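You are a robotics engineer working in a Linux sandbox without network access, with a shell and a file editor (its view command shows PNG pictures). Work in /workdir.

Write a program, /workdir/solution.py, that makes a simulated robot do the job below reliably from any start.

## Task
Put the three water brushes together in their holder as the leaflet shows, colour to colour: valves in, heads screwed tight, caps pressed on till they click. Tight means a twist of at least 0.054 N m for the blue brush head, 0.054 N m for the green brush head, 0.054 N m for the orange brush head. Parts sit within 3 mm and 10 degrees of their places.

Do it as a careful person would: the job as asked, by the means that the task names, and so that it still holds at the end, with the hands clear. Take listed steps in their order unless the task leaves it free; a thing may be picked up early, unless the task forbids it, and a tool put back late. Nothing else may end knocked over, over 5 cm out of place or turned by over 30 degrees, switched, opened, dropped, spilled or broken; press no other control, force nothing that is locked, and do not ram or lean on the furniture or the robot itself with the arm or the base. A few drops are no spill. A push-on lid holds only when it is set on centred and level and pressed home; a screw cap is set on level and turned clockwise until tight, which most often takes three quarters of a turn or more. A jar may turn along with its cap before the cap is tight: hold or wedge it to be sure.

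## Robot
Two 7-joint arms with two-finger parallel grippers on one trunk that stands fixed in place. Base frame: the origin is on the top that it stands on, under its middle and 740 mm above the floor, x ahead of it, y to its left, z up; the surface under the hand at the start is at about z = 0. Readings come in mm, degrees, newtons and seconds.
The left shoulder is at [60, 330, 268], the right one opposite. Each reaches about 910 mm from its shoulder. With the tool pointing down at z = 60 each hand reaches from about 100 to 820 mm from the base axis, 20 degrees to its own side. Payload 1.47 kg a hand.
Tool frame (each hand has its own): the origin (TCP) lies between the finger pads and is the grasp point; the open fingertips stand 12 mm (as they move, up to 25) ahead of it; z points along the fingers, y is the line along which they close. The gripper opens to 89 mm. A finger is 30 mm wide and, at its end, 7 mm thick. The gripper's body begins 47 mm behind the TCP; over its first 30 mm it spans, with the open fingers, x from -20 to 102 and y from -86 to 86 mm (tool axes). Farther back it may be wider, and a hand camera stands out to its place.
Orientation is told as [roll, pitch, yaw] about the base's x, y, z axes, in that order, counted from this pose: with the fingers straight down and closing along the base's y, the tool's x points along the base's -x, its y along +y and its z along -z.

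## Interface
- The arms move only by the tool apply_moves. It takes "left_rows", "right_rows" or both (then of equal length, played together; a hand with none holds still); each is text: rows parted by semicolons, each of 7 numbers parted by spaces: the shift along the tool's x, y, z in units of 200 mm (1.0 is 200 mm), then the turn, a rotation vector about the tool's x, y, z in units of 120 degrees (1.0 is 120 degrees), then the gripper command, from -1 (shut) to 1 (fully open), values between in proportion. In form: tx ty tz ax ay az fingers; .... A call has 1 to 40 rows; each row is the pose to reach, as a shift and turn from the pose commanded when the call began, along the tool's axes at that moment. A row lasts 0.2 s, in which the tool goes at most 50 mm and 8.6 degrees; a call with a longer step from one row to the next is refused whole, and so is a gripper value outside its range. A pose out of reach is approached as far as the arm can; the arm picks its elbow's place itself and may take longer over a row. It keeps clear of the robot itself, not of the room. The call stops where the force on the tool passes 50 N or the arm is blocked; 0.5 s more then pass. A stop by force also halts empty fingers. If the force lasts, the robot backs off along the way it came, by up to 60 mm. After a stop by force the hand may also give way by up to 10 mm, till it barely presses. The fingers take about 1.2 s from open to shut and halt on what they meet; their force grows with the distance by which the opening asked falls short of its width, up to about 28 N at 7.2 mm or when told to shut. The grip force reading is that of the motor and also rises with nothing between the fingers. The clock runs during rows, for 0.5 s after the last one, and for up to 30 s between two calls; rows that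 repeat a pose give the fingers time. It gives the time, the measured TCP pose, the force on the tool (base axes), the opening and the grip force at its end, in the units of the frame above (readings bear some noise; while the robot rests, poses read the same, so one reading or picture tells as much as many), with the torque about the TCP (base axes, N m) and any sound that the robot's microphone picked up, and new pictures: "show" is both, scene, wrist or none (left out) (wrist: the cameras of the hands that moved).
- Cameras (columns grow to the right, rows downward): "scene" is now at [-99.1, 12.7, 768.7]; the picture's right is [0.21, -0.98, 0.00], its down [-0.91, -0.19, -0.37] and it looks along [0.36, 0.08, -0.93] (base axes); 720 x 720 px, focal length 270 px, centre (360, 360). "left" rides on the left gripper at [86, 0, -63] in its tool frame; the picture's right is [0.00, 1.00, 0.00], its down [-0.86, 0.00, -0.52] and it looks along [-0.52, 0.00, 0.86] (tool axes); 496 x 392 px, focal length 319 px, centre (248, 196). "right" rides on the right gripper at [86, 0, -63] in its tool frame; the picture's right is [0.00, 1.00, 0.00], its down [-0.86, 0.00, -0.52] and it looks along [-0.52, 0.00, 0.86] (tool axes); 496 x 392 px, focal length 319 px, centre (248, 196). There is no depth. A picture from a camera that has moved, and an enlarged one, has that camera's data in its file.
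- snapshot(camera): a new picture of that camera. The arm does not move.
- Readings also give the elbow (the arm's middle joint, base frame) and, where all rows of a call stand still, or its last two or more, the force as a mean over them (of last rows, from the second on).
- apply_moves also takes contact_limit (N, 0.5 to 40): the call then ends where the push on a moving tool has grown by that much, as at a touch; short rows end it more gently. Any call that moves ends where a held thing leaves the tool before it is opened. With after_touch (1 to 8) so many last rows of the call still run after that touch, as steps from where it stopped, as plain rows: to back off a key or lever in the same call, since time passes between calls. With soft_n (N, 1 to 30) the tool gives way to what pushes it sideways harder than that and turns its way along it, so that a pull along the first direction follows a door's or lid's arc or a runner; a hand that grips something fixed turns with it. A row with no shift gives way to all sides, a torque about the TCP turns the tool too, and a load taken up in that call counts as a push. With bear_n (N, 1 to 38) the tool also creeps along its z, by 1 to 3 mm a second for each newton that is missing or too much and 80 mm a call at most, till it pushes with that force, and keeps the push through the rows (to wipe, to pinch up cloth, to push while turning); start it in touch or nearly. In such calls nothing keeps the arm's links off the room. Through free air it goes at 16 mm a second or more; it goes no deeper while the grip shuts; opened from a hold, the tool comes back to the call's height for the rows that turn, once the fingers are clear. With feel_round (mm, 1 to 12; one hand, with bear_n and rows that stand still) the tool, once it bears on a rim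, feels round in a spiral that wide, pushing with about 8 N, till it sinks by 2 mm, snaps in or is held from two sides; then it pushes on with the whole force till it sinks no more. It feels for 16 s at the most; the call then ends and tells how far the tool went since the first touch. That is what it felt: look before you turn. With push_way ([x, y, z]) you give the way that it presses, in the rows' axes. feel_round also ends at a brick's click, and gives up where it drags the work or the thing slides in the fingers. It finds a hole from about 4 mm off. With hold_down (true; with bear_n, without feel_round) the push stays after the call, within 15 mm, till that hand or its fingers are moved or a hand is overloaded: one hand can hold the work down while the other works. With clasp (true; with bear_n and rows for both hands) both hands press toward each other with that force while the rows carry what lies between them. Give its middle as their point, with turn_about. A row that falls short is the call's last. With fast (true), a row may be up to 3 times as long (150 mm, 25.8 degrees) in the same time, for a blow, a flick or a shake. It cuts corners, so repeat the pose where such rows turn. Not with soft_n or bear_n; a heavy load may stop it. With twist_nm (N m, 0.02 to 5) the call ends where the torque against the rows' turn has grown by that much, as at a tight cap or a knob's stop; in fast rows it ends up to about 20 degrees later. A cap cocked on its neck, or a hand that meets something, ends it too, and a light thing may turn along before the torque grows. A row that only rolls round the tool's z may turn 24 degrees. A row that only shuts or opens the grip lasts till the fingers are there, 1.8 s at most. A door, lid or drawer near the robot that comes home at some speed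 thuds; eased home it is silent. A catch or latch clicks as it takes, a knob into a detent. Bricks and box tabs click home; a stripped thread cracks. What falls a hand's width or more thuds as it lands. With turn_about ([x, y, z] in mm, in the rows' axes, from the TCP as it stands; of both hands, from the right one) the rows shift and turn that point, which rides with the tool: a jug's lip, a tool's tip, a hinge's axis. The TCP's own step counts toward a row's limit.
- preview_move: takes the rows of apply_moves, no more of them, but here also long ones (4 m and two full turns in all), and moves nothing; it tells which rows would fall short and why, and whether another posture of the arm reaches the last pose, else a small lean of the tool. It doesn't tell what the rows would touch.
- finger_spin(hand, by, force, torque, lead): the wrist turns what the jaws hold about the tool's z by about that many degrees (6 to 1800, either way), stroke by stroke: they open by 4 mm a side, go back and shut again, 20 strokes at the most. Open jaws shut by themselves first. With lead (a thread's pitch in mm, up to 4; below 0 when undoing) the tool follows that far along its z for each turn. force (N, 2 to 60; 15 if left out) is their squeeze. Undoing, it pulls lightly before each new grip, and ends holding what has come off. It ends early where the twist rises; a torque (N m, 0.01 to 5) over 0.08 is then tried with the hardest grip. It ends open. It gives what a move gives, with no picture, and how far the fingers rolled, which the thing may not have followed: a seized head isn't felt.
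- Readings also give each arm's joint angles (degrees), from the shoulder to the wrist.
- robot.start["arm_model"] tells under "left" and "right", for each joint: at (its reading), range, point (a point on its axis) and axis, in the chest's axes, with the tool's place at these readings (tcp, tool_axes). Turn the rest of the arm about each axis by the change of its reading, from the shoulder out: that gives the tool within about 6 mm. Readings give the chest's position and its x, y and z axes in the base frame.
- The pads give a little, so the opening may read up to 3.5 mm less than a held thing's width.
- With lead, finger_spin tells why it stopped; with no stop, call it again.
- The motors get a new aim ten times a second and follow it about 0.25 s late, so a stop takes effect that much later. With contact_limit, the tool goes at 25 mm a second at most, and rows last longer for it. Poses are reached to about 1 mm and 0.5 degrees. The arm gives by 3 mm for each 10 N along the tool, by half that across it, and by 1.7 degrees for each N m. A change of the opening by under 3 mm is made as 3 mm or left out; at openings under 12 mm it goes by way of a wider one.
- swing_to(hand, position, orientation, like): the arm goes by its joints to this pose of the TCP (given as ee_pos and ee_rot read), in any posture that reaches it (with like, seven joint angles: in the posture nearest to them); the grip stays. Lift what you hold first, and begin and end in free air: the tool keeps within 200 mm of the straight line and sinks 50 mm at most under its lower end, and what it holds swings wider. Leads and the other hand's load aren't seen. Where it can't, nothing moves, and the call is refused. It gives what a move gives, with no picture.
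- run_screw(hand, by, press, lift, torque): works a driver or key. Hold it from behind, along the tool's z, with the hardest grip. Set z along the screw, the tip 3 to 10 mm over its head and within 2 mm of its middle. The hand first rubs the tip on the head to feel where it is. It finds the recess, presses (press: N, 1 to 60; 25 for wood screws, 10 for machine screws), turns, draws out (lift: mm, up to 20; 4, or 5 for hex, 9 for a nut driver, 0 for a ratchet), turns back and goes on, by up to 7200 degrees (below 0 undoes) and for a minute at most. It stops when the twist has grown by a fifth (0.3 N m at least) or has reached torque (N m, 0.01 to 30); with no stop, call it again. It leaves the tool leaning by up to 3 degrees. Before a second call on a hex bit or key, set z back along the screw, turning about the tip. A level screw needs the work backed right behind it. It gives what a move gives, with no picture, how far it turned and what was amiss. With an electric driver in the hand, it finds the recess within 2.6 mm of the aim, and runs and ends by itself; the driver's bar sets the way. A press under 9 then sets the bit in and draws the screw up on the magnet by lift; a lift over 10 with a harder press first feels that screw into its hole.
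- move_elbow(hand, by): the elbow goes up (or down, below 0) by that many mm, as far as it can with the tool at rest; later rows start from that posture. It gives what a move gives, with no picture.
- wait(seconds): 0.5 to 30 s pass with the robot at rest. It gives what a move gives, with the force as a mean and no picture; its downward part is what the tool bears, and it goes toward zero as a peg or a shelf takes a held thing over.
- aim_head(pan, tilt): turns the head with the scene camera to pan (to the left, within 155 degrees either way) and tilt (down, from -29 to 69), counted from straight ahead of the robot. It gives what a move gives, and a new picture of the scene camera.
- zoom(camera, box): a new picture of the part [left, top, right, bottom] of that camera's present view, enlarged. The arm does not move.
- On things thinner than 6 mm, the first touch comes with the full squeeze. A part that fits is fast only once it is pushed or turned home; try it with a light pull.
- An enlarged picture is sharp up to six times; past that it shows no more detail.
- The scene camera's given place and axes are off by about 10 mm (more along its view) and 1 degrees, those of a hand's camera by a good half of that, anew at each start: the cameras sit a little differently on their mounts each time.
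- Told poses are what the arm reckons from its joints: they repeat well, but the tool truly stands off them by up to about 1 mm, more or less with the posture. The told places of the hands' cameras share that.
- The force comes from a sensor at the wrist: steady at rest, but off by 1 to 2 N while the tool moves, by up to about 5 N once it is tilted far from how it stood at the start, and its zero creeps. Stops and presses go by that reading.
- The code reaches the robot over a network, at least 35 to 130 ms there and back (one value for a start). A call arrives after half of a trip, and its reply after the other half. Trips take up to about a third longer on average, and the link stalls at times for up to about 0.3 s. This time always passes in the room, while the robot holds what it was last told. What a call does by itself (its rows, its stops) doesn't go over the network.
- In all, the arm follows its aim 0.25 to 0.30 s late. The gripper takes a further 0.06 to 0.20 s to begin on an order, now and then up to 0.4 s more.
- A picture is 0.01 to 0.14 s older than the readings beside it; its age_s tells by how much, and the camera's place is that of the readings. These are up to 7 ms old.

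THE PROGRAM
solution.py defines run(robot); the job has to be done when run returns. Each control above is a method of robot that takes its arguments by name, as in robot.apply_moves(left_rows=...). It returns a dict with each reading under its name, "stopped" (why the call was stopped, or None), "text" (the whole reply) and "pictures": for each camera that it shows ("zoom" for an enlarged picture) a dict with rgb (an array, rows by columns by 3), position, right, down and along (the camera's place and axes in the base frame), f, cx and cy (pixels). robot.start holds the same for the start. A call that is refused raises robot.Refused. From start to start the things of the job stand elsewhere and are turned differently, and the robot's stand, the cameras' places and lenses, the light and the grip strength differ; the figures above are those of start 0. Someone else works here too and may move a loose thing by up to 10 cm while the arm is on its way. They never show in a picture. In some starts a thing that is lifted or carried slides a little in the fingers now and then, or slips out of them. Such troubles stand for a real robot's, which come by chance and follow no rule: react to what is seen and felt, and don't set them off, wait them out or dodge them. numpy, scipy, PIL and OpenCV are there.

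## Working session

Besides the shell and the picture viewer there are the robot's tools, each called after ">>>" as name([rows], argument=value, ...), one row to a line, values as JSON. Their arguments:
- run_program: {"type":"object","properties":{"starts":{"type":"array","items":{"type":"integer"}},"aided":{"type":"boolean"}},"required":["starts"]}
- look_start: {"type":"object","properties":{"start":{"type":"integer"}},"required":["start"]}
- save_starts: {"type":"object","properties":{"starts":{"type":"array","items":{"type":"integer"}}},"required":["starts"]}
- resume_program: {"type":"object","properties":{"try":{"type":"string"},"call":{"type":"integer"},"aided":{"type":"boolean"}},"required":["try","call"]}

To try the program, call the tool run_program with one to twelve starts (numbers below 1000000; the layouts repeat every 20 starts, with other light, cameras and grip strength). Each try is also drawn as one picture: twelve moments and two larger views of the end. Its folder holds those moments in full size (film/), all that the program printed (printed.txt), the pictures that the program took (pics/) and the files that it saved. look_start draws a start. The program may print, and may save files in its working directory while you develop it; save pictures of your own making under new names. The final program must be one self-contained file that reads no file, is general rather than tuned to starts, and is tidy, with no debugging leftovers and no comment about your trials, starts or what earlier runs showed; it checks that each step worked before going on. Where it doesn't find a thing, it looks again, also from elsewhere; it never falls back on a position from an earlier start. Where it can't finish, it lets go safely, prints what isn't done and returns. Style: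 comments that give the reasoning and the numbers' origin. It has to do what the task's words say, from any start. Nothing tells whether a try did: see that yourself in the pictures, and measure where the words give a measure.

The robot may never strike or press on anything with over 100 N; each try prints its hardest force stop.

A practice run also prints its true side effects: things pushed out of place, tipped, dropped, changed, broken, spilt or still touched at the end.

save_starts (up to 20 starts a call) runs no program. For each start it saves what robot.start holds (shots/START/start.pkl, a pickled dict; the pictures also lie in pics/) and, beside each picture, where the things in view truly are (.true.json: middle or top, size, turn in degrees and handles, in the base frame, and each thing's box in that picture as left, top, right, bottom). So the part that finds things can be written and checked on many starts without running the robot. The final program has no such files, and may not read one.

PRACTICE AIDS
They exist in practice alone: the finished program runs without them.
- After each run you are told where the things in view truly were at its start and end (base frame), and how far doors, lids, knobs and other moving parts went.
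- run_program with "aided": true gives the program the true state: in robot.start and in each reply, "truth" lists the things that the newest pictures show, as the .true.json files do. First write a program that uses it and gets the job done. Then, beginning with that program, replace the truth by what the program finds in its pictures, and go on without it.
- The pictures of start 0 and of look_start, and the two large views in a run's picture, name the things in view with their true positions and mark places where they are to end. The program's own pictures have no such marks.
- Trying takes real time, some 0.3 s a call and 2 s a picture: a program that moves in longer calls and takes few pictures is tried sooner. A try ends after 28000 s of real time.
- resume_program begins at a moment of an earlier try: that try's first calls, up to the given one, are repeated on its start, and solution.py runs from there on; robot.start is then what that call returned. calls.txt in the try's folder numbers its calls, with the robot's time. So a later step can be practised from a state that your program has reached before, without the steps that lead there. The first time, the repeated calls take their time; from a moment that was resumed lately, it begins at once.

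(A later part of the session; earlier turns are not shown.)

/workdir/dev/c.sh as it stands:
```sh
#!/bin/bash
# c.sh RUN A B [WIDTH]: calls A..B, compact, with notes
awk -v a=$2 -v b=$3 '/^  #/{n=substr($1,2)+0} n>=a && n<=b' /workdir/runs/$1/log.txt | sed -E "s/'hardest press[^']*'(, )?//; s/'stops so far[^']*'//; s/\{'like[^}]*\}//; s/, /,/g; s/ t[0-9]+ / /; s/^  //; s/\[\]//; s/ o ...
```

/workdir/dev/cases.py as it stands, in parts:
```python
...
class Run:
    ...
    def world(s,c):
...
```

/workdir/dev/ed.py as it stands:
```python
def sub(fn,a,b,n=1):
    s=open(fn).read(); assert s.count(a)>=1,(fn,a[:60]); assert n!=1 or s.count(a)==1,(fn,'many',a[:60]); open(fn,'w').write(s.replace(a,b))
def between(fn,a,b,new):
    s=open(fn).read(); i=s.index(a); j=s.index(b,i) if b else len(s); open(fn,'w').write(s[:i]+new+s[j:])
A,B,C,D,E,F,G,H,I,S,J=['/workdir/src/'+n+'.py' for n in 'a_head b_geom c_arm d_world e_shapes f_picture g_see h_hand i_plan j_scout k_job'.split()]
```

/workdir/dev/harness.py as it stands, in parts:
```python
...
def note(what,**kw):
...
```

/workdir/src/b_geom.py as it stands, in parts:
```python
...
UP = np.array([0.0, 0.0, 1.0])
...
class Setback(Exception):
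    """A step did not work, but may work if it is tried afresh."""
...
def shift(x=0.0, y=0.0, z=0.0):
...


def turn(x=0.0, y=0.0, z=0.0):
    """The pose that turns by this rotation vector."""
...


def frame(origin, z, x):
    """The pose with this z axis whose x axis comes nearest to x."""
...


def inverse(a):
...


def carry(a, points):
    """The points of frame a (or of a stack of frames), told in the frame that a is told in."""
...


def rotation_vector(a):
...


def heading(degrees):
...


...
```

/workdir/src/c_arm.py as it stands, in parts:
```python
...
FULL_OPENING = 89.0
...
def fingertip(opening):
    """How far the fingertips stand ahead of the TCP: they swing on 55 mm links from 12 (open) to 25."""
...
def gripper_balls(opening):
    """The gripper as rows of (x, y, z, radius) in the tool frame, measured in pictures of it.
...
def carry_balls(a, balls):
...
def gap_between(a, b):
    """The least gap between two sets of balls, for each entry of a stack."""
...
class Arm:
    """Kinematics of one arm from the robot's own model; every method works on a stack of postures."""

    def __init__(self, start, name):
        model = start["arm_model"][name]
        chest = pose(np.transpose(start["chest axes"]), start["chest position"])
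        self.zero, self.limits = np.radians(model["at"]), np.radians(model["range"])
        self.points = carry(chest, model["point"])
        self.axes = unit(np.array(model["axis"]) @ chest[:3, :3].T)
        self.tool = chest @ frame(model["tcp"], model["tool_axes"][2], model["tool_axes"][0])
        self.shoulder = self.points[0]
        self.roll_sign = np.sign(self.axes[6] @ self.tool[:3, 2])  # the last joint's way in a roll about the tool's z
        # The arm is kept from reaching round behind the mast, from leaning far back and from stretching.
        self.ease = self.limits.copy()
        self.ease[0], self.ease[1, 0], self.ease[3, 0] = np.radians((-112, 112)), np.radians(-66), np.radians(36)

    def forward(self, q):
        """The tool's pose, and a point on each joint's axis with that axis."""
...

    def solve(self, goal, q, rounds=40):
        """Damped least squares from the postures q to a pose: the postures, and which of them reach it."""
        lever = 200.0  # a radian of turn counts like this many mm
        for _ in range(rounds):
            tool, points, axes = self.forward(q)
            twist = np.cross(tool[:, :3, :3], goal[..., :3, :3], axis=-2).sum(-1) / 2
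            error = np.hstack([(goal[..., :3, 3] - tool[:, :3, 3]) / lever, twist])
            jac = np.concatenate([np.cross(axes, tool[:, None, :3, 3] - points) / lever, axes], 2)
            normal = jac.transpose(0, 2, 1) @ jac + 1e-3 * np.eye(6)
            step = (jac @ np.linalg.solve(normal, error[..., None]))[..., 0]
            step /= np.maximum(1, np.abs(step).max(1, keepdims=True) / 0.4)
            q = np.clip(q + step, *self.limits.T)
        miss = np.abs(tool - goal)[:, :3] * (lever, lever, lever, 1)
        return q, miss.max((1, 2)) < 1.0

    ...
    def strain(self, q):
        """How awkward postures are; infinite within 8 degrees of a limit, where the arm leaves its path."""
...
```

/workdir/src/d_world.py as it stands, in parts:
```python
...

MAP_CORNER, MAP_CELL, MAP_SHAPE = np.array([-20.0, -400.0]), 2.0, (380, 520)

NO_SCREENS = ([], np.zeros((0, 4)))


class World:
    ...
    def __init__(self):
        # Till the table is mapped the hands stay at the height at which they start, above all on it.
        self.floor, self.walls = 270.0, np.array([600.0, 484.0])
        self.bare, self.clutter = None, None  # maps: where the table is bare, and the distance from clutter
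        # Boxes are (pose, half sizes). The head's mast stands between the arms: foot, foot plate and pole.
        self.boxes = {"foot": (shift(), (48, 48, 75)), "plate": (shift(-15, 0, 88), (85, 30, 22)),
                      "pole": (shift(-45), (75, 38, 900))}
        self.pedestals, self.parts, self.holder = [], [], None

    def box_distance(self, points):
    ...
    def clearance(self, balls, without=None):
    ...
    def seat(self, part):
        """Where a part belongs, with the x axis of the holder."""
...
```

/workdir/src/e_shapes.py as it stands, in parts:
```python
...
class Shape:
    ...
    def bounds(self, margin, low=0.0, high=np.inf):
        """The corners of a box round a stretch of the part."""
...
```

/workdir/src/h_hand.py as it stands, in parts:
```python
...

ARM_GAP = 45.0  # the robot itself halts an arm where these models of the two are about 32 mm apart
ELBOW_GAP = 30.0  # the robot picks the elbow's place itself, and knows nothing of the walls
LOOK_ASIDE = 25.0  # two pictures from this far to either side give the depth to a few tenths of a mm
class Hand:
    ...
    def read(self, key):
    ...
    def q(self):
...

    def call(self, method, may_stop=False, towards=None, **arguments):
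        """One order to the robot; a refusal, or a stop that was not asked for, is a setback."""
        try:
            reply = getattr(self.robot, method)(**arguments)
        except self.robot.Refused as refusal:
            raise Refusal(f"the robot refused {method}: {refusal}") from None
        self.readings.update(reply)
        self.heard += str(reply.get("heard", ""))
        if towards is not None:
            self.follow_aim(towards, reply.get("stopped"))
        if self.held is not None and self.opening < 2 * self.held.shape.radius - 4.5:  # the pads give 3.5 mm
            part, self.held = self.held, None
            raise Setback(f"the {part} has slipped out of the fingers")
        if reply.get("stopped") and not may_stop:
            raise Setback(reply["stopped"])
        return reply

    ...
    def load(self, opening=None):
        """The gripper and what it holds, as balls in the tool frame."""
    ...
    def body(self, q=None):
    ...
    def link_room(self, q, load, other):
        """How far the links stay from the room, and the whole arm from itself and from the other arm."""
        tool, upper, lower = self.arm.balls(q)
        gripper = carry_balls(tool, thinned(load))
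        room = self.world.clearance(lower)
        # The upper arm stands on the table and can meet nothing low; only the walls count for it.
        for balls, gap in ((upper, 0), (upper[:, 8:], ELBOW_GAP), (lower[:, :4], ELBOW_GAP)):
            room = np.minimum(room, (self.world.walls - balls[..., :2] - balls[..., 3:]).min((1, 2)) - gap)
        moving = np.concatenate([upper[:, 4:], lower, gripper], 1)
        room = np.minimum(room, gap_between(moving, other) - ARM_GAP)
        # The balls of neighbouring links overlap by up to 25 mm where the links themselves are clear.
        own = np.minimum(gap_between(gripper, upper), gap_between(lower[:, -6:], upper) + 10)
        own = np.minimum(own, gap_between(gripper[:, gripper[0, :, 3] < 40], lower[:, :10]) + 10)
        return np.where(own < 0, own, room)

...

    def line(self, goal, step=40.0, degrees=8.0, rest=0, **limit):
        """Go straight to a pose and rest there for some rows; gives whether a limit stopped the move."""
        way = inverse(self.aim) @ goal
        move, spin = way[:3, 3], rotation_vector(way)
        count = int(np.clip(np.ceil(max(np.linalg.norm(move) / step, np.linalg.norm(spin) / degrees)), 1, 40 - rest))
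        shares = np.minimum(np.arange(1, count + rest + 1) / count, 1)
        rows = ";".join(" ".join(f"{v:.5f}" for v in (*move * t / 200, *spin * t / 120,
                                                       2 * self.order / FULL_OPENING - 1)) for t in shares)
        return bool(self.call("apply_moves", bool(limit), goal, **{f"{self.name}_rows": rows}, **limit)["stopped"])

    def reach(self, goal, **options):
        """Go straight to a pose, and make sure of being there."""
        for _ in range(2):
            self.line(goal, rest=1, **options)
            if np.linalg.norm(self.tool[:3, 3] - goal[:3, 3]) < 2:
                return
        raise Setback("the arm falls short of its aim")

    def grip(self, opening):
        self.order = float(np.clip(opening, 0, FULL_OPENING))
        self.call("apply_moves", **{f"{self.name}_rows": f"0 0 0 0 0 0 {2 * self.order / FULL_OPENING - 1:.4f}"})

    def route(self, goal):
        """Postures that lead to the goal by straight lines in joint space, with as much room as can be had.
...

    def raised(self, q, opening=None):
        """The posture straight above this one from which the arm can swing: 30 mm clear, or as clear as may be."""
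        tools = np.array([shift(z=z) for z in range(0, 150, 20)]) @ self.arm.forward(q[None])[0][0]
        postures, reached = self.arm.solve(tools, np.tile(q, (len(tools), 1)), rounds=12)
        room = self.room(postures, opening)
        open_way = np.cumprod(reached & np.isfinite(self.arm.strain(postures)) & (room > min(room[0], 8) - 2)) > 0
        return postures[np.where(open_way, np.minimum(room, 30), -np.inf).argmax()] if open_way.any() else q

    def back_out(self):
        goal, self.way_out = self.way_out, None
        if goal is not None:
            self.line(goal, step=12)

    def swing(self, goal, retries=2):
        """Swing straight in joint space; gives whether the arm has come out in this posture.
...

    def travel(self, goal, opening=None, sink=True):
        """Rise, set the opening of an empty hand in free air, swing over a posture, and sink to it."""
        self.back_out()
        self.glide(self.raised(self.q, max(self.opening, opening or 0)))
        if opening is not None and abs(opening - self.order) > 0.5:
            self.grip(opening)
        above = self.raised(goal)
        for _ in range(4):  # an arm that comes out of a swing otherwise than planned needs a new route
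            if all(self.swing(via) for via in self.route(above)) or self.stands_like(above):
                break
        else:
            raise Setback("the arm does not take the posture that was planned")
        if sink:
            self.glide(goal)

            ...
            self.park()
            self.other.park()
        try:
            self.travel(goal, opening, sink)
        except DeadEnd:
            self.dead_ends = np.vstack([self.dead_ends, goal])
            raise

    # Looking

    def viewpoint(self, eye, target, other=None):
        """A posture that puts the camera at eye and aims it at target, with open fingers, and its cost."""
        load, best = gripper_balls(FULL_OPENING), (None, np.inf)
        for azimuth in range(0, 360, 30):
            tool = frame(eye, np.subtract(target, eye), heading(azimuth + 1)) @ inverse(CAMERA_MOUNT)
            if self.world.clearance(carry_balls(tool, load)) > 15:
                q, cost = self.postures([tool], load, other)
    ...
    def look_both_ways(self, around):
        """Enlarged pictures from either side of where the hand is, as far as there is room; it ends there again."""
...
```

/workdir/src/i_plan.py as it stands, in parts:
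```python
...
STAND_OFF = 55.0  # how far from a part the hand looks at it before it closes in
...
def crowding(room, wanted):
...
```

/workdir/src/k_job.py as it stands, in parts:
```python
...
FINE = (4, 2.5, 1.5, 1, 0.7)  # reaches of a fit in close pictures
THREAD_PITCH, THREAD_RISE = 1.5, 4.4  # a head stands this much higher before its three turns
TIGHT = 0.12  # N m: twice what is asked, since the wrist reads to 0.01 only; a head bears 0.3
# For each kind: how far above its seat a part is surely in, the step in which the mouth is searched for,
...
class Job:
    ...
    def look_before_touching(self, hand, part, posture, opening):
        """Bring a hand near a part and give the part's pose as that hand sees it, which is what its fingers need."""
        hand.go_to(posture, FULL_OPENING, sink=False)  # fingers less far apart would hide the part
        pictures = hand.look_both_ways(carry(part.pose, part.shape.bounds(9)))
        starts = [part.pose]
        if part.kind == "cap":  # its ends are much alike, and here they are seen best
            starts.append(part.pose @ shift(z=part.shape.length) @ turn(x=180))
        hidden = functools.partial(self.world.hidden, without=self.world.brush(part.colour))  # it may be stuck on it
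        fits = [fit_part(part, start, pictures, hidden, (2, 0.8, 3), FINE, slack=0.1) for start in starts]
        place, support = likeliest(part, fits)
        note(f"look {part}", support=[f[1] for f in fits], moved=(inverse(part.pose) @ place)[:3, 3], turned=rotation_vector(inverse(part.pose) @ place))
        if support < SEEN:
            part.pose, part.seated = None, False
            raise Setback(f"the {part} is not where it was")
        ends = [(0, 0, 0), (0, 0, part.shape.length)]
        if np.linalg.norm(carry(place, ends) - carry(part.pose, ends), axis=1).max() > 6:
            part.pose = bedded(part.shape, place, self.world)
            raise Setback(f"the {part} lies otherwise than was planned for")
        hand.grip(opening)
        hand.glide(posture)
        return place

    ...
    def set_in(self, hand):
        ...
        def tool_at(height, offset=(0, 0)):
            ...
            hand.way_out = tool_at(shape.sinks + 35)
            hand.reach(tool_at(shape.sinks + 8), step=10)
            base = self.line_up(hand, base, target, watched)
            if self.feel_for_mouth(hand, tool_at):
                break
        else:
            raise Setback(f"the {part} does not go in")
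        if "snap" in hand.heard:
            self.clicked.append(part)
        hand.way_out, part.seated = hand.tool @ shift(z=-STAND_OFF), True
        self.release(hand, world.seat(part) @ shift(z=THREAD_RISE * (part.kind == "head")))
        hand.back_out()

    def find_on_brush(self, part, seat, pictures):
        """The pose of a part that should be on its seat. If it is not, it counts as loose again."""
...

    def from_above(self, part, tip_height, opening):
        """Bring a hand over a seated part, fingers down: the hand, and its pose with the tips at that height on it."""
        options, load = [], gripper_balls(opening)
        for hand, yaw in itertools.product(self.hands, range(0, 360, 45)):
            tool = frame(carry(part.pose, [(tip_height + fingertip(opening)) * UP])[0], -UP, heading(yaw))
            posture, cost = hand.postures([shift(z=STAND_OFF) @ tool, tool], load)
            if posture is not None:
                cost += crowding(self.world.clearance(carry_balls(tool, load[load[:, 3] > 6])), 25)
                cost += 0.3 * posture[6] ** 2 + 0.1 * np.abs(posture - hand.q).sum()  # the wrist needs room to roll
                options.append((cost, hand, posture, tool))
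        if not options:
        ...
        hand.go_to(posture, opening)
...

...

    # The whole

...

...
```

```bash
cd /workdir; cat src/f_picture.py
```

```text
# ---------------------------------------------------------------------------------------------------
# Pictures, and fitting a known shape to them
# ---------------------------------------------------------------------------------------------------

# Colours as (log red/green, log blue/green) less the same of the table, which cancels the light's and the
# camera's cast. The holder's and the peg board's wood has the tint of the pale orange parts.
TINTS = {"table": [(0.01, -0.01), (-0.05, 0.06)], "white": [(-0.16, 0.19)],
         "pale orange": [(0.14, -0.15)], "deep orange": [(0.52, -0.5), (0.42, -0.27)],
         "pale green": [(-0.48, -0.06)], "deep green": [(-0.84, -0.35), (-0.7, -0.22)],
         "pale blue": [(-0.38, 0.47)], "deep blue": [(-0.58, 0.77), (-0.46, 0.67)]}


def tint(rgb):
    logs = np.log(rgb + 6)  # the 6 keeps the grain of dark pixels from looking like colour
    return logs[..., ::2] - logs[..., 1:2]


def ramp(value, low, high):
    return np.clip((value - low) / (high - low), 0, 1)


def disc(radius):
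    return cv2.getStructuringElement(cv2.MORPH_ELLIPSE, (2 * int(radius) + 1,) * 2)


class Picture:
    def __init__(self, data, hand):
        self.hand, self.rgb = hand, np.asarray(data["rgb"], np.float32)
        self.told = hand.camera_place(frame(data["position"], data["along"], data["right"]))
        self.focal, self.centre = data["f"], np.array([data["cx"], data["cy"]]) - 0.5
        self.size = np.array(self.rgb.shape[1::-1])
        self.root = np.sqrt(self.rgb)  # the grain is about even on this scale
        (boxes, balls), (more_boxes, more_balls) = hand.screens(own=True), hand.other.screens()
        self.opening, self.screens = hand.opening, (boxes + more_boxes, np.vstack([balls, more_balls]))

    @property
    def camera(self):
        return self.told @ self.hand.camera_error

    def project(self, points):
        camera = self.camera
        seen = (points - camera[:3, 3]) @ camera[:3, :3]
        return seen[..., :2] / np.maximum(seen[..., 2:], 1) * self.focal + self.centre

    def sample(self, image, pixels):
        pixels = pixels.astype(np.float32)
        return cv2.remap(image, pixels[..., 0], pixels[..., 1], cv2.INTER_LINEAR, borderMode=cv2.BORDER_REPLICATE)

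    def inside(self, pixels):
        return ((pixels > 2) & (pixels < self.size - 3)).all(-1)

    def likeness(self):
        """For each colour, how much each pixel looks like it, from 0 to 1."""
        smooth = cv2.GaussianBlur(self.rgb, (0, 0), 0.7 if self.focal < 500 else 1.2)
        tints = tint(smooth) - self.hand.table_tint
        odds = {name: np.exp(-np.min([np.linalg.norm(tints - t, axis=-1) for t in samples], 0) / 0.035)
                for name, samples in TINTS.items()}
        total = sum(odds.values())
        maps = {name: value / total for name, value in odds.items()}
        light = smooth.max(-1) / np.percentile(smooth.max(-1), 78)
        # A shadow on wood is as dark as a valve, but keeps the wood's tint.
        coolness = tints[..., 1] - tints[..., 0]
        maps["black"] = ramp(light, 0.75, 0.45) * ramp(coolness, 0.05, 0.2) * (maps["white"] + maps["table"]) ** 0.3
        maps["white"] = maps["white"] * ramp(light, 0.45, 0.75)
        maps["table"] = maps["table"] * ramp(light, 0.2, 0.35)
        maps["finger"] = ramp(smooth.mean(-1), 105, 60)
        # From afar a standing valve is a white dot about 5 pixels wide in a dark ring about 10 wide.
        level = np.log(self.rgb[..., 2] + 6)
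        undotted = cv2.morphologyEx(level, cv2.MORPH_OPEN, disc(4))
        ringed = np.minimum(level - undotted, 1.5 * cv2.morphologyEx(undotted, cv2.MORPH_BLACKHAT, disc(11)))
        maps["dot"] = cv2.dilate(ramp(ringed, 0.15, 0.6), disc(2))
        return {name: value.astype(np.float32) for name, value in maps.items()}

    def edges(self, pixels, normals, reach, colours):
        """Search along an outline's outward normals for where its colours end: the offsets, and how sure.

        The colour says which edge is meant; the sharpest change of the raw picture nearby says where it lies.
        """
        pitch = max(0.25, reach / 32)
        steps = np.arange(-reach - 4, reach + 4, pitch)
        lines = pixels[:, None] + normals[:, None] * steps[:, None]
        side = normals[:, None, ::-1] * (1, -1)

        def along(image):
            return np.mean([self.sample(image, lines + k * side) for k in (-1, 0, 1)], 0)

        def smoothed(profiles, width, order):
            return ndimage.gaussian_filter1d(profiles, width / pitch, axis=1, order=order, mode="nearest") / pitch ** order

        like = sum(along(self.likeness[name]) * (colours == name)[:, None] for name in set(colours))
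        width = max(1.5, reach / 5)
        ending = np.maximum(-2.5 * width * smoothed(like, width, 1), 0)  # a full step gives about 1
        ending += 0.1 * smoothed(like, width, 0)  # an edge against a like colour counts a little
        # Shadows and shading have soft edges; taking off the slope at a coarser scale leaves the sharp ones.
        raw, fine = along(self.root), max(0.7, pitch)
        change = 3 * fine * np.linalg.norm(smoothed(raw, fine, 1) - 0.8 * smoothed(raw, fine + 2.5, 1), axis=-1)
        score = (ending + 0.08) ** 0.6 * ramp(change, 0.05, 1.5) ** 0.6 * (np.abs(steps) <= reach)
        # The outline moves as a whole, so the edges near its best common slide are preferred.
        slides = np.reshape(np.meshgrid(*[np.linspace(-reach, reach, 21)] * 2), (2, -1))
        spread = ndimage.maximum_filter1d(score, 1 + 2 * int(max(1, reach / 8) / pitch), axis=1)
        index = np.clip(np.round((normals @ slides - steps[0]) / pitch).astype(int), 0, len(steps) - 1)
        merit = np.take_along_axis(spread, index, 1).sum(0) * (1 - 0.05 * (slides ** 2).sum(0) / reach ** 2)
        score /= 1 + ((steps - (normals @ slides[:, merit.argmax()])[:, None]) / max(1.5, reach / 3)) ** 2
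        near = np.abs(steps - steps[score.argmax(1), None]) <= max(1, pitch)
        rows, best = np.arange(len(pixels)), np.clip((change * near).argmax(1), 1, len(steps) - 2)
        a, b, c = (change[rows, best + k] for k in (-1, 0, 1))
        offsets = steps[best] + pitch * np.clip((a - c) / (2 * (a - 2 * b + c) - 1e-9), -1, 1)
        return offsets, ramp(ending[rows, best], -0.15, 0.25) * ramp(b, 0.08, 0.4)


def silhouette(pieces, place, picture):
    """Points along the outline of a body of convex pieces, with the outward normals in the picture."""
    hulls, result = [], []
    for _, corners in pieces:
        pixels = picture.project(carry(place, corners)).astype(np.float32)
        order = cv2.convexHull(pixels, returnPoints=False)[:, 0]
        hulls.append((corners[np.r_[order, order[0]]], pixels[np.r_[order, order[0]]]))
    for index, (corners, pixels) in enumerate(hulls):
        sides = np.diff(pixels, axis=0) + 1e-6
        run = np.r_[0, np.cumsum(np.linalg.norm(sides, axis=1))]
        count = int(np.clip(run[-1] / 4, 12, 110))
        at = (np.arange(count) + 0.5) * run[-1] / count
        points = np.column_stack([np.interp(at, run, c) for c in corners.T])
        normals = unit(sides[np.searchsorted(run, at) - 1, ::-1] * (1, -1))
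        beyond = picture.project(carry(place, points)) + 1.5 * normals
        free = np.ones(count, bool)
        for other, (_, hull) in enumerate(hulls):
            if other != index:
                outward = np.diff(hull, axis=0)[:, ::-1] * (1, -1)
                free &= (((beyond[:, None] - hull[:-1]) * outward).sum(-1) > 0).any(1)
        result.append((pieces[index][0], points[free], normals[free]))
    return result


class Sighting:
    """The edges that one picture shows near a model's outline, within a reach in mm."""

    def __init__(self, outline, place, picture, reach, hidden=None):
        self.picture = picture
        self.scale = picture.focal / max(np.linalg.norm(place[:3, 3] - picture.camera[:3, 3]), 100)
        self.noise = max(0.6, reach * self.scale / 4)
        pieces = outline(place, picture)
        colours = np.concatenate([[colour] * len(points) for colour, points, _ in pieces])
        points, normals = (np.vstack([piece[k] for piece in pieces]) for k in (1, 2))
        pixels = picture.project(carry(place, points))
        keep = picture.inside(pixels)
        if hidden is not None:
            keep &= ~hidden(carry(place, points), picture)
        self.points, self.pixels, self.normals, self.sure = points[keep], pixels[keep], normals[keep], np.zeros(0)
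        if keep.any():
            offsets, self.sure = picture.edges(self.pixels, self.normals, max(2.0, reach * self.scale), colours[keep])
            self.pixels += offsets[:, None] * self.normals

    def misses(self, place):
        return ((self.picture.project(carry(place, self.points)) - self.pixels) * self.normals).sum(1) / self.noise


def varied(place, change, pivot=0.0):
    """A pose shifted along its own axes and turned about a point on its z axis."""
    return place @ shift(*change[:3]) @ shift(z=pivot) @ turn(*change[3:]) @ shift(z=-pivot)


def least_misses(misses, sure, change, spread):
    """One robust Gauss-Newton step that also keeps the change within its spread; with the misses left."""
    now = misses(change)
    slopes = np.column_stack([(misses(change + 0.01 * e) - now) / 0.01 for e in np.eye(len(change))])
    step, stiffness = np.zeros(len(change)), np.asarray(spread, float) ** -2
    for _ in range(8):
        # Neighbouring edge points err together, so six of them count as one measurement.
        weights = sure / (1 + (now + slopes @ step) ** 2) / 6
        step = -np.linalg.solve(slopes.T @ (weights[:, None] * slopes) + np.diag(stiffness),
                                slopes.T @ (weights * now) + stiffness * change)
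    return change + step, now + slopes @ step


def fit(outline, start, pictures, spread, reaches, hidden=None, pivot=0.0, slack=0.7):
    """Move a model from its start pose till its outline lies on the edges in the pictures.

    outline(pose, picture) lists (colour, points, normals); spread says how far (mm along, degrees about the
    model's axes) the start may be off; each reach (mm) is one round of searching for the edges. Each
    picture may slide by about slack mm, as the arm truly stands off its told pose by up to 1 mm.
    Gives the pose, and the share of the outline that lies on an edge.
    """
    def places(c):
        place = varied(start, c[:6], pivot)
        return [shift(*p.told[:3, :2] @ slide) @ place for p, slide in zip(pictures, c[6:].reshape(-1, 2))]

    change, support = np.zeros(6 + 2 * len(pictures)), 0.0
    for reach in reaches:
        seen = [Sighting(outline, place, picture, reach, hidden) for place, picture in zip(places(change), pictures)]
        sure = np.concatenate([[]] + [s.sure for s in seen])
        if len(sure) < 8:
            return start, 0.0
        change, left = least_misses(lambda c: np.concatenate([s.misses(p) for s, p in zip(seen, places(c))]),
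                                    sure, change, np.r_[spread, np.full(2 * len(pictures), slack)])
        support = np.mean(sure / (1 + (left / 1.5) ** 4))
    return varied(start, change[:6], pivot), support


def calibrate(hand, pictures, landmarks=(), hidden=None):
    """Find how the camera sits on its mount.

    The open fingers, whose place in the tool frame is known, fix it for things near the hand. Landmarks
    (outline, pose) that must stand still between the pictures fix its aim for things farther off.
    """
    y, tip = pictures[0].opening / 2, fingertip(pictures[0].opening)
    # The edges that stand against the background: the pad's end, its two long sides, the end's near side.
    edges = [((10, y, tip - 0.56), (-10, y, tip - 0.56), 12), ((-14.8, y, tip - 6), (-14.8, y, tip - 22), 12),
             ((16.1, y + 6.46, tip - 17), (16.1, y + 6.46, tip - 5), 12),
             ((15.1, y + 6, tip - 1.19), (15.1, y + 3, tip - 1.19), 3)]
    lines = [(np.linspace(a, b, n) * (1, side, 1), side) for a, b, n in edges for side in (-1, 1)]

    def fingers(place, picture):
        ways = [side * unit(np.diff(picture.project(p[:2]), axis=0)[0]) for p, side in lines]
        normals = [np.tile((-way[1], way[0]), (len(p), 1)) for way, (p, _) in zip(ways, lines)]
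        return [("finger", np.vstack([p for p, _ in lines]), np.vstack(normals))]

    # The fingers stand still in all pictures, while the background averages out.
    still = copy.copy(pictures[0])
    still.rgb, still.told = np.mean([p.rgb for p in pictures], 0), CAMERA_MOUNT
    still.root = np.sqrt(still.rgb)
    still.__dict__.pop("likeness", None)
    if not landmarks:  # a camera that sits far off would fit one finger only, so all its places are tried coarsely
        _, points, normals = fingers(None, still)[0]
        offsets = (np.indices((17, 17, 33)).reshape(3, -1).T - (8, 8, 16)) * 2.0
        pixels = still.project(points - offsets[:, None] @ still.camera[:3, :3].T)
        inner, outer = (still.sample(still.likeness["finger"], pixels + k * normals) for k in (-4, 4))
        hand.camera_error = hand.camera_error @ shift(*offsets[(inner - outer).sum(1).argmax()])
    models = [(fingers, np.eye(4), [still], None)] + [(*mark, pictures, hidden) for mark in landmarks]
    change = np.zeros(6 * len(models))
    change[:6] = np.r_[hand.camera_error[:3, 3], rotation_vector(hand.camera_error)]

    def places(c):
        hand.camera_error = varied(np.eye(4), c[:6])
        return [np.eye(4)] + [varied(place, c[6 * k + 6:6 * k + 12]) for k, (_, place) in enumerate(landmarks)]

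    def misses(c):
        return np.concatenate([s.misses(place) for place, some in zip(places(c), seen) for s in some])

    # The mount is specified to about 5 mm and half a degree; landmarks stand level on the table.
    spread = (5, 5, 8, 0.5, 0.5, 0.5) + (5, 5, 1, 0.1, 0.1, 2) * len(landmarks)
    for reach in (4, 3, 2, 1.5, 1, 0.6) if landmarks else (5, 3, 1.5, 0.8, 0.6):
        seen = [[Sighting(outline, place, p, reach if outline is not fingers or not landmarks else 0.6, hide)
                 for p in shown] for place, (outline, _, shown, hide) in zip(places(change), models)]
        sure = np.concatenate([s.sure * (4 if s.picture is still else 1) for some in seen for s in some])
        change, _ = least_misses(misses, sure, change, spread)
    return places(change)[1:]
```

```bash
cd /workdir; grep -n "^  #.* finger " runs/018_start5/log.txt | cut -c1-560 | head -4; n=$(grep -m1 "^  #.* finger " runs/018_start5/log.txt | awk '{print substr($1,2)}'); dev/c.sh 018_start5 $((n-3)) $((n+9)) 230; grep -h "^\* \(twist\|spun\|press\)" runs/018*/log.txt | head -60 | paste -sd' ' | cut -c1-2500
```

```text
543:  #460 t895 finger r [365.2, 83.2, 123.6] [1.0, 0.1, 74.1] F [0.2, -0.5, 0.6] Tz 0.0 w 31.3 q [52, 16, 1, 115, 1, 50, 159] {'by': 1440, 'lead': 1.5, 'torque': 0.12}  ['fingers rolled: 1050.0', 'strokes: 7']
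619:  #521 t1056 finger r [364.9, 139.4, 124.8] [0.8, 0.0, 44.4] F [-0.2, -0.7, 0.9] Tz 0.01 w 31.3 q [95, 31, -44, 103, 26, 57, 175] {'by': 1440, 'lead': 1.5, 'torque': 0.12}  ['fingers rolled: 1080.0', 'strokes: 7']
698:  #586 t1223 finger r [364.7, 197.9, 125.0] [0.0, -1.0, 64.1] F [-0.1, -0.7, 0.4] Tz 0.01 w 31.3 q [70, 32, -13, 91, 8, 57, 171] {'by': 1440, 'lead': 1.5, 'torque': 0.12}  ['fingers rolled: 1060.0', 'strokes: 7']
#457 zoom right
#458 apply_ r [364.4,82.4,182.5] [0.1,0.2,-135.0] F [-0.1,-0.9,0.8] Tz 0.01 w 33.5 q [51,10,3,112,-1,58,9] 
* seated orange head height=5.21 support=0.75 off=[0.9,-0.78] tilt=0.4
#459 apply_ r [365.2,81.6,127.5] [0.1,0.1,-135.0] F [-0.2,-0.9,0.8] Tz 0.01 w 33.5 q [50,15,3,116,-1,49,9] {'contact_limit': 6} 
#460 finger r [365.2,83.2,123.6] [1.0,0.1,74.1] F [0.2,-0.5,0.6] Tz 0.0 w 31.3 q [52,16,1,115,1,50,159] {'by': 1440,'lead': 1.5,'torque': 0.12} ['fingers rolled: 1050.0','strokes: 7']
* spun rolled=1050.0 z=-4.55
#461 apply_ r [365.2,83.2,123.6] [1.0,0.1,74.1] F [0.5,-0.3,0.5] Tz 0.01 w 34.3 q [52,16,1,115,1,50,159] 
#462 apply_ r [365.4,83.5,123.5] [0.4,-0.9,154.5] F [0.3,-0.7,0.7] Tz 0.0 w 34.3 q [43,16,11,115,-3,50,81] 
#463 apply_ r [365.4,83.4,123.5] [0.4,-0.9,154.4] F [0.1,-0.8,0.8] Tz 0.0 w 20.5 q [43,16,11,115,-3,50,81] 
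#464 apply_ r [365.4,83.3,123.4] [0.6,-0.4,109.0] F [0.1,-0.7,0.4] Tz 0.0 w 20.5 q [48,16,6,115,-1,50,125] {'twist_nm': 0.12} row 25 (right hand): the torque grew by the amount asked; 
* twist twist=0.0 tight=True
#465 apply_ r [365.5,83.3,123.4] [0.6,-0.4,109.0] F [0.0,-0.6,0.6] Tz 0.0 w 34.3 q [48,16,6,115,-1,50,125] 
#466 apply_ r [365.4,83.3,123.4] [0.6,-0.4,109.0] F [0.0,-0.6,0.4] Tz 0.0 w 34.3 q [48,16,6,115,-1,50,125] 
#467 apply_ r [365.9,81.4,183.8] [0.0,-0.1,-135.0] F [-0.1,-0.3,0.5] Tz -0.01 w 34.3 q [36,11,18,111,-4,58,11] 
#468 apply_ r [365.9,81.5,204.7] [0.0,0.0,-135.2] F [-0.3,-0.4,0.7] Tz 0.0 w 34.3 q [36,10,18,109,-4,61,11] 
#469 swing_ r [310.2,-340.1,479.8] [-0.4,0.3,-179.8] F [-0.4,-0.2,0.4] Tz 0.0 w 34.3 q [-2,-35,-1,105,0,109,-2] 
* spun rolled=1040.0 z=-3.55 * twist twist=0.11 tight=True * spun rolled=1050.0 z=-4.33 * twist twist=0.07 tight=True * spun rolled=1050.0 z=-3.49 * twist twist=0.01 tight=True * press push=24.2 heard=snap * press push=22.4 heard= * press push=22.6 heard= * press push=22.4 heard= * press push=22.7 heard= * press push=21.6 heard= * press push=21.6 heard= * spun rolled=1070.0 z=-4.27 * twist twist=0.09 tight=True * spun rolled=1070.0 z=-4.99 * twist twist=0.09 tight=True * spun rolled=175.0 z=-0.78 * twist twist=0.02 tight=False * spun rolled=10.0 z=-1.28 * twist twist=0.0 tight=False * spun rolled=10.0 z=-1.08 * twist twist=0.02 tight=False * spun rolled=10.0 z=-0.78 * spun rolled=132.0 z=-0.13 * spun rolled=132.0 z=0.25 * spun rolled=133.0 z=-0.92 * spun rolled=98.0 z=-0.69 * twist twist=0.0 tight=True * press push=20.2 heard=snap * press push=14.7 heard=snap * press push=14.9 heard=snap * spun rolled=1050.0 z=-4.55 * twist twist=0.0 tight=True * spun rolled=1080.0 z=-2.95 * twist twist=0.11 tight=True * spun rolled=1060.0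 z=-2.46 * twist twist=0.09 tight=True * press push=22.5 heard=snap * press push=19.2 heard=snap * press push=25.3 heard=snap * spun rolled=1060.0 z=-3.08 * twist twist=0.04 tight=True * spun rolled=1090.0 z=-3.38 * twist twist=0.11 tight=True * spun rolled=1060.0 z=-3.08 * twist twist=0.08 tight=True * press push=22.5 heard=snap * press push=13.1 heard=snap * press push=18.6 heard=snap
```

```bash
cd /workdir; cat > /tmp/stops.py <<'E'
import pickle,glob,re,collections
c=collections.Counter()
for f in glob.glob('runs/01[5-8]*/calls.pkl'):
    with open(f,'rb') as h:
        while True:
            try: n,k,r=pickle.load(h)
            except Exception: break
            if isinstance(r,dict) and r.get('stopped'): c[n+': '+re.sub(r'[\d.]+|left|right','#',r['stopped'])]+=1
for k,v in c.most_common(): print(v,k[:330])
E
python /tmp/stops.py; n=$(grep -n -m1 "press push=22.4 heard=$" runs/018_start*/log.txt | head -1); echo $n
```

```text
248 apply_moves: stopped in row # (# hand): the force on the tool changed by as much as was asked; the commanded pose now lies on the row's line, as far along as the tool got
24 apply_moves: stopped in row # (# hand): the torque grew by the amount asked; the commanded pose is now the measured one
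7 apply_moves: stopped in row # (# hand): the arm was blocked (forearm on something outside); the commanded pose is now the measured one
7 finger_spin: the arm was blocked (forearm on something outside); the commanded pose is now the measured one
2 swing_to: stopped (# hand): the arm was blocked (forearm on something outside); the commanded pose is now the measured one
2 apply_moves: stopped in row # (# hand): the arm was blocked (hand on something outside); the commanded pose is now the measured one
1 apply_moves: stopped in row # (# hand): the arm was blocked; the commanded pose is now the measured one
1 finger_spin: the twist at the wrist rose to the torque asked for
runs/018_start10/log.txt:1097:* press push=22.4 heard=
```

```bash
cd /workdir; cat > /tmp/e1.py <<'E'
exec(open('/workdir/dev/ed.py').read())
# stops
sub(H,'''        if reply.get("stopped") and not may_stop:
            raise Setback(reply["stopped"])''','''        if reply.get("stopped") and "asked" not in reply["stopped"]:
            raise Setback(reply["stopped"])''')
sub(H,'def call(self, method, may_stop=False, towards=None, **arguments):','def call(self, method, towards=None, **arguments):')
between(H,'    def line(self','    def reach(','''    def line(self, goal, step=40.0, degrees=8.0, rest=0, **limit):
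        """Go straight to a pose and rest there for some rows; gives whether a limit stopped the move."""
        way = inverse(self.aim) @ goal
        move, spin = way[:3, 3], rotation_vector(way)
        count = int(np.clip(np.ceil(max(np.linalg.norm(move) / step, np.linalg.norm(spin) / degrees)), 1, 40 - rest))
        shares = np.minimum(np.arange(1, count + rest + 1) / count, 1)
        self.check_links([self.aim @ shift(*move * t) @ turn(*spin * t) for t in np.linspace(0, 1, 6)[1:]])
        rows = ";".join(" ".join(f"{v:.5f}" for v in (*move * t / 200, *spin * t / 120,
                                                       2 * self.order / FULL_OPENING - 1)) for t in shares)
        return bool(self.call("apply_moves", goal, **{f"{self.name}_rows": rows}, **limit)["stopped"])

    def check_links(self, poses):
        """Foresee the links on the way through these poses: the robot, like solve, turns its joints least."""
        path = [self.q[None]]
        for goal in poses:
            path.append(self.arm.solve(goal, path[-1], rounds=4)[0])
        room = self.link_room(np.vstack(path), self.load(), self.other.body())
        if room.min() < min(room[0] - 3, -12):  # the gaps that are kept have 12 mm to spare
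            raise Setback("the arm would come too near to something")

''')
sub(H,'gap_between(moving, other) - ARM_GAP)','gap_between(moving, other) - self.world.arm_gap)')
sub(H,'''ARM_GAP = 45.0  # the robot itself halts an arm where these models of the two are about 32 mm apart
''','')
sub(D,'''NO_SCREENS = ([], np.zeros((0, 4)))
''','''ARM_GAP = 45.0  # the robot itself halts an arm where the models of the two are about 32 mm apart
NO_SCREENS = ([], np.zeros((0, 4)))
''')
sub(D,'''(380, 520)

ARM_GAP''','''(380, 520)
ARM_GAP''')
sub(D,'''        self.pedestals, self.parts, self.holder = [], [], None
''','''        self.pedestals, self.parts, self.holder, self.arm_gap = [], [], None, ARM_GAP
''')
between(H,'    def raised(self','    def back_out','''    def withdrawn(self, q, opening=None, way=UP):
        """The posture on this way from q from which the arm can swing: 30 mm clear, or as clear as may be."""
        tools = np.array([shift(*far * way) for far in range(0, 150, 20)]) @ self.arm.tool_at(q)
        postures, reached = self.arm.solve(tools, np.tile(q, (len(tools), 1)), rounds=12)
        room = self.room(postures, opening)
        open_way = np.cumprod(reached & np.isfinite(self.arm.strain(postures)) & (room > min(room[0], 8) - 2)) > 0
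        return postures[np.where(open_way, np.minimum(room, 30), -np.inf).argmax()] if open_way.any() else q

''')
sub(C,'''    def solve(self, goal, q, rounds=40):''','''    def tool_at(self, q):
        return self.forward(q[None])[0][0]

    def solve(self, goal, q, rounds=40):''')
sub(C,'''Kinematics of one arm from the robot's own model; every method works on a stack of postures.''','''Kinematics of one arm from the robot's own model; most methods work on a stack of postures.''')
sub(C,'''        self.roll_sign = np.sign(self.axes[6] @ self.tool[:3, 2])  # the last joint's way in a roll about the tool's z
''','')
between(H,'    def travel(self','    # Looking','''    def travel(self, goal, opening=None):
        """Rise, set the opening of an empty hand in free air, swing over a posture, and sink to it."""
        self.back_out()
        self.glide(self.withdrawn(self.q, max(self.opening, opening or 0)))
        if opening is not None and abs(opening - self.order) > 0.5:
            self.grip(opening)
        above = self.withdrawn(goal)
        for _ in range(4):  # an arm that comes out of a swing otherwise than planned needs a new route
            if all(self.swing(via) for via in self.route(above)) or self.distance_from(above) < 55:
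                break
        else:
            raise Setback("the arm does not take the posture that was planned")
        self.glide(goal)

    def glide(self, q):
        tool = self.arm.tool_at(q)
        if np.linalg.norm(tool[:3, 3] - self.tool[:3, 3]) > 8:
            self.line(tool, step=25)

    def distance_from(self, q):
        """Postures are compared by their shape, as with the upper arm upright quite different angles give the same."""
        return np.linalg.norm(self.body(q) - self.body(), axis=1).max()

    def park(self):
        if self.distance_from(self.home) > 30:
            self.travel(self.home)

    def clear_the_way(self):
        """Park the other arm. If this one hems it in, this one leaves first; at worst they pass more closely."""
        for gap, hands in itertools.product((ARM_GAP, 33, 15), ([self.other], [self, self.other])):
            self.world.arm_gap = gap
            try:
                with contextlib.suppress(Setback):
                    for hand in hands:
                        hand.park()
                    return
            finally:
                self.world.arm_gap = ARM_GAP
        raise Setback("the arms are in each other's way")

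    def go_to(self, goal, opening=None):
        self.clear_the_way()
        try:
            self.travel(goal, opening)
        except DeadEnd:
            self.dead_ends = np.vstack([self.dead_ends, goal])
            raise

''')
# look before touching
sub(J,'''        hand.go_to(posture, FULL_OPENING, sink=False)  # fingers less far apart would hide the part
''','''        for wide in (FULL_OPENING, 60, opening):  # fingers less far apart hide more of the part
            view = hand.withdrawn(posture, wide, -hand.arm.tool_at(posture)[:3, 2])
            if hand.room(view[None], wide)[0] > 8:
                break
        hand.go_to(view, wide)
''')
sub(J,'''        if part.kind == "cap":  # its ends are much alike, and here they are seen best''','''        if -1 in part.shape.stands:  # the ends of a cap or a valve may have been mistaken; here they are seen best''')
sub(J,'''            self.clicked.append(part)
        hand.way_out, part.seated''','''            self.clicked.append(part)
        with contextlib.suppress(Setback):
            hand.other.park()  # before this hand backs out towards it
        hand.way_out, part.seated''')
between(J,'    def from_above(','    # The whole','''    def from_above(self, part, tip_height, opening, roll=0):
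        """Bring a hand over a seated part, fingers down: the hand, and its pose with the tips at that height on it.

        From that pose the hand is free to roll by so many degrees.
        """
        options, load = [], gripper_balls(opening)
        for hand, yaw in itertools.product(self.hands, range(0, 360, 30)):
            tool = frame(carry(part.pose, [(tip_height + fingertip(opening)) * UP])[0], -UP, heading(yaw))
            tools = np.array([shift(z=STAND_OFF) @ tool] + [tool @ turn(z=angle) for angle in range(0, roll + 1, 20)])
            room = self.world.clearance(carry_balls(tools, load[load[:, 3] > 6]), part).min()
            posture, cost = hand.postures(tools, load)
            if posture is not None and room > 0:
                options.append((cost + crowding(room, 25) + 0.1 * np.abs(posture - hand.q).sum(), hand, posture, tool))
        if not options:
            raise Setback("no hand can get above the holder")
        _, hand, posture, tool = min(options, key=lambda option: option[0])
        hand.go_to(posture, opening)
        pictures = hand.look_both_ways(carry(part.pose, part.shape.bounds(9)))
        place = self.find_on_brush(part, self.world.seat(part), pictures)
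        tool = shift(*(place - part.pose)[:3] @ (0, 0, tip_height, 1)) @ tool
        hand.way_out = shift(z=STAND_OFF) @ tool
        return hand, tool

    def screw_tight(self, head):
        """Turn the head stroke by stroke, till the wrist has felt it tight in two strokes running.

        Clockwise is a positive roll. The thread sinks half a mm in a stroke; the hand presses on by as much again.
        """
        loose, stops = 2 * head.shape.radius + 14, 0
        hand, tool = self.from_above(head, 4, loose, STROKE)
        if hand.line(tool, step=6, rest=1, contact_limit=6):
            raise Setback(f"the fingers met something on their way to the {head}")
        for _ in range(16):  # its three turns take nine strokes
            hand.line(tool, rest=1)
            hand.grip(0)
            try:
                if abs(hand.opening - 2 * head.shape.radius) > 3.5:
                    raise Setback(f"the {head} is not between the fingers")
                tight = hand.line(tool @ shift(z=1) @ turn(z=STROKE), degrees=3 if stops else 8, twist_nm=TIGHT)
                note("stroke", tight=tight, turned=rotation_vector(inverse(tool) @ hand.tool)[2], tz=hand.read("torque")[2], fz=hand.read("contact_force")[2])
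            finally:
                hand.grip(loose)
            stops = stops + 1 if tight else 0
            if stops == 2:
                head.pose, hand.way_out = self.world.seat(head), shift(z=STAND_OFF) @ hand.tool
                return hand.back_out()
        raise Setback(f"the {head} does not get tight")

    def press_home(self, cap):
        """Push on the cap with the shut fingertips, a step at a time, till it clicks."""
        hand, tool = self.from_above(cap, cap.shape.length, 0)
        hand.line(shift(z=7) @ tool, step=15, rest=2)
        idle, push, hand.heard = hand.read("contact_force")[2], 0.0, ""
        if not hand.line(shift(z=-5) @ tool, step=1, contact_limit=4):
            raise Setback(f"the {cap} is not felt on its brush")
        # Push fits take up to 35 N, and the robot stops by itself at 50 N. A step adds 2 to 6 N.
        for _ in range(25):
            if "snap" in hand.heard or push > 39:
                break
            drift = (hand.tool - tool)[:2, 3]  # the arm gives way sideways too
            hand.line(shift(*-0.7 * drift, -1.8) @ hand.aim, rest=2)
            push = hand.read("contact_force")[2] - idle
        note("press", push=push, heard=hand.heard, steps=_)
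        hand.back_out()
        if "snap" not in hand.heard:
            raise Setback(f"the {cap} has not clicked")
        self.clicked.append(cap)

''')
sub(J,'''THREAD_PITCH, THREAD_RISE = 1.5, 4.4  # a head stands this much higher before its three turns
''','''THREAD_RISE = 4.4  # a head stands this much higher before its three turns
STROKE = 120  # in a longer roll of the hand the robot swings its elbow far out
''')
E
python /tmp/e1.py; grep -n "raised(\|stands_like\|sink=\|may_stop\|forward(q\[None\])" src/*.py; n=$(awk '/^  #/{n=substr($1,2)} /press push=22.4 heard=$/{print n; exit}' runs/018_start10/log.txt); dev/c.sh 018_start10 $((n-16)) $((n+1)) 120
```

```text
src/c_arm.py:86:        return self.forward(q[None])[0][0]
#940 apply_ r [365.1,140.4,233.6] [0.2,0.1,-135.1] F [-0.1,-0.3,0.3] Tz -0.04 w 0.0 q [56,17,1,94,0,69,12] 
* seated green cap height=0.96 support=0.9 off=[0.16,-0.56] tilt=0.1
#941 apply_ r [365.1,139.1,187.0] [0.2,0.1,-135.1] F [-0.1,-0.2,0.1] Tz -0.03 w 0.0 q [56,19,1,99,-1,62,12] 
#942 apply_ r [365.6,140.1,180.7] [0.2,0.0,-135.1] F [-0.1,-0.1,0.7] Tz -0.04 w 0.0 q [56,20,1,100,-1,61,13] {'contact_l
#943 apply_ r [365.6,140.1,180.6] [0.2,0.1,-135.1] F [-0.1,0.0,2.4] Tz -0.04 w 0.0 q [56,20,1,100,-1,61,13] 
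#944 apply_ r [365.7,140.4,180.6] [0.2,0.1,-135.1] F [-0.3,-0.3,3.7] Tz -0.03 w 0.0 q [56,20,1,100,-1,61,13] 
#945 apply_ r [365.5,140.6,180.8] [0.1,0.2,-135.1] F [-0.5,0.0,6.6] Tz -0.03 w 0.0 q [56,20,1,100,-1,61,13] 
#946 apply_ r [365.3,140.5,180.7] [0.1,0.3,-135.1] F [-0.4,-0.4,7.9] Tz -0.04 w 0.0 q [56,20,1,100,-1,60,13] 
#947 apply_ r [365.8,140.9,180.7] [0.1,0.3,-135.1] F [-0.6,-0.5,9.5] Tz -0.04 w 0.0 q [56,20,1,100,-1,60,13] 
#948 apply_ r [365.5,141.5,180.5] [0.1,0.4,-135.1] F [-0.7,-0.5,10.8] Tz -0.04 w 0.0 q [56,20,1,100,-1,60,13] 
#949 apply_ r [365.6,141.1,180.5] [0.1,0.4,-135.0] F [-0.9,-0.6,12.1] Tz -0.03 w 0.0 q [56,20,1,100,-1,60,13] 
#950 apply_ r [365.6,141.9,180.5] [0.1,0.5,-135.0] F [-0.5,-0.9,13.5] Tz -0.04 w 0.0 q [56,20,2,100,-1,60,13] 
#951 apply_ r [365.9,142.0,180.4] [0.0,0.5,-135.0] F [-0.8,-1.1,14.8] Tz -0.03 w 0.0 q [56,20,2,100,-1,60,13] 
#952 apply_ r [366.4,142.3,180.4] [0.0,0.5,-135.0] F [-1.0,-1.3,16.2] Tz -0.04 w 0.0 q [56,20,2,100,-1,60,13] 
#953 apply_ r [366.4,142.2,180.4] [0.0,0.7,-135.0] F [-1.1,-1.0,18.4] Tz -0.04 w 0.0 q [56,20,2,100,-1,60,13] 
#954 apply_ r [366.2,142.9,180.4] [0.0,0.7,-135.1] F [-1.6,-1.6,19.9] Tz -0.04 w 0.0 q [56,20,2,100,-1,60,13] 
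#955 apply_ r [366.3,143.0,180.4] [0.0,0.8,-135.0] F [-1.8,-1.6,21.1] Tz -0.04 w 0.0 q [56,20,2,100,-1,60,13] 
#956 apply_ r [366.4,143.4,180.4] [0.0,0.8,-135.0] F [-2.0,-1.8,22.5] Tz -0.04 w 0.0 q [56,20,2,100,-1,60,13] 
* press push=22.4 heard=
#957 apply_ r [364.5,136.8,219.8] [-0.1,-0.5,-135.1] F [-0.2,0.0,-0.5] Tz -0.04 w 0.0 q [55,17,2,96,0,67,12] 
Setback: the green cap has not clicked
```

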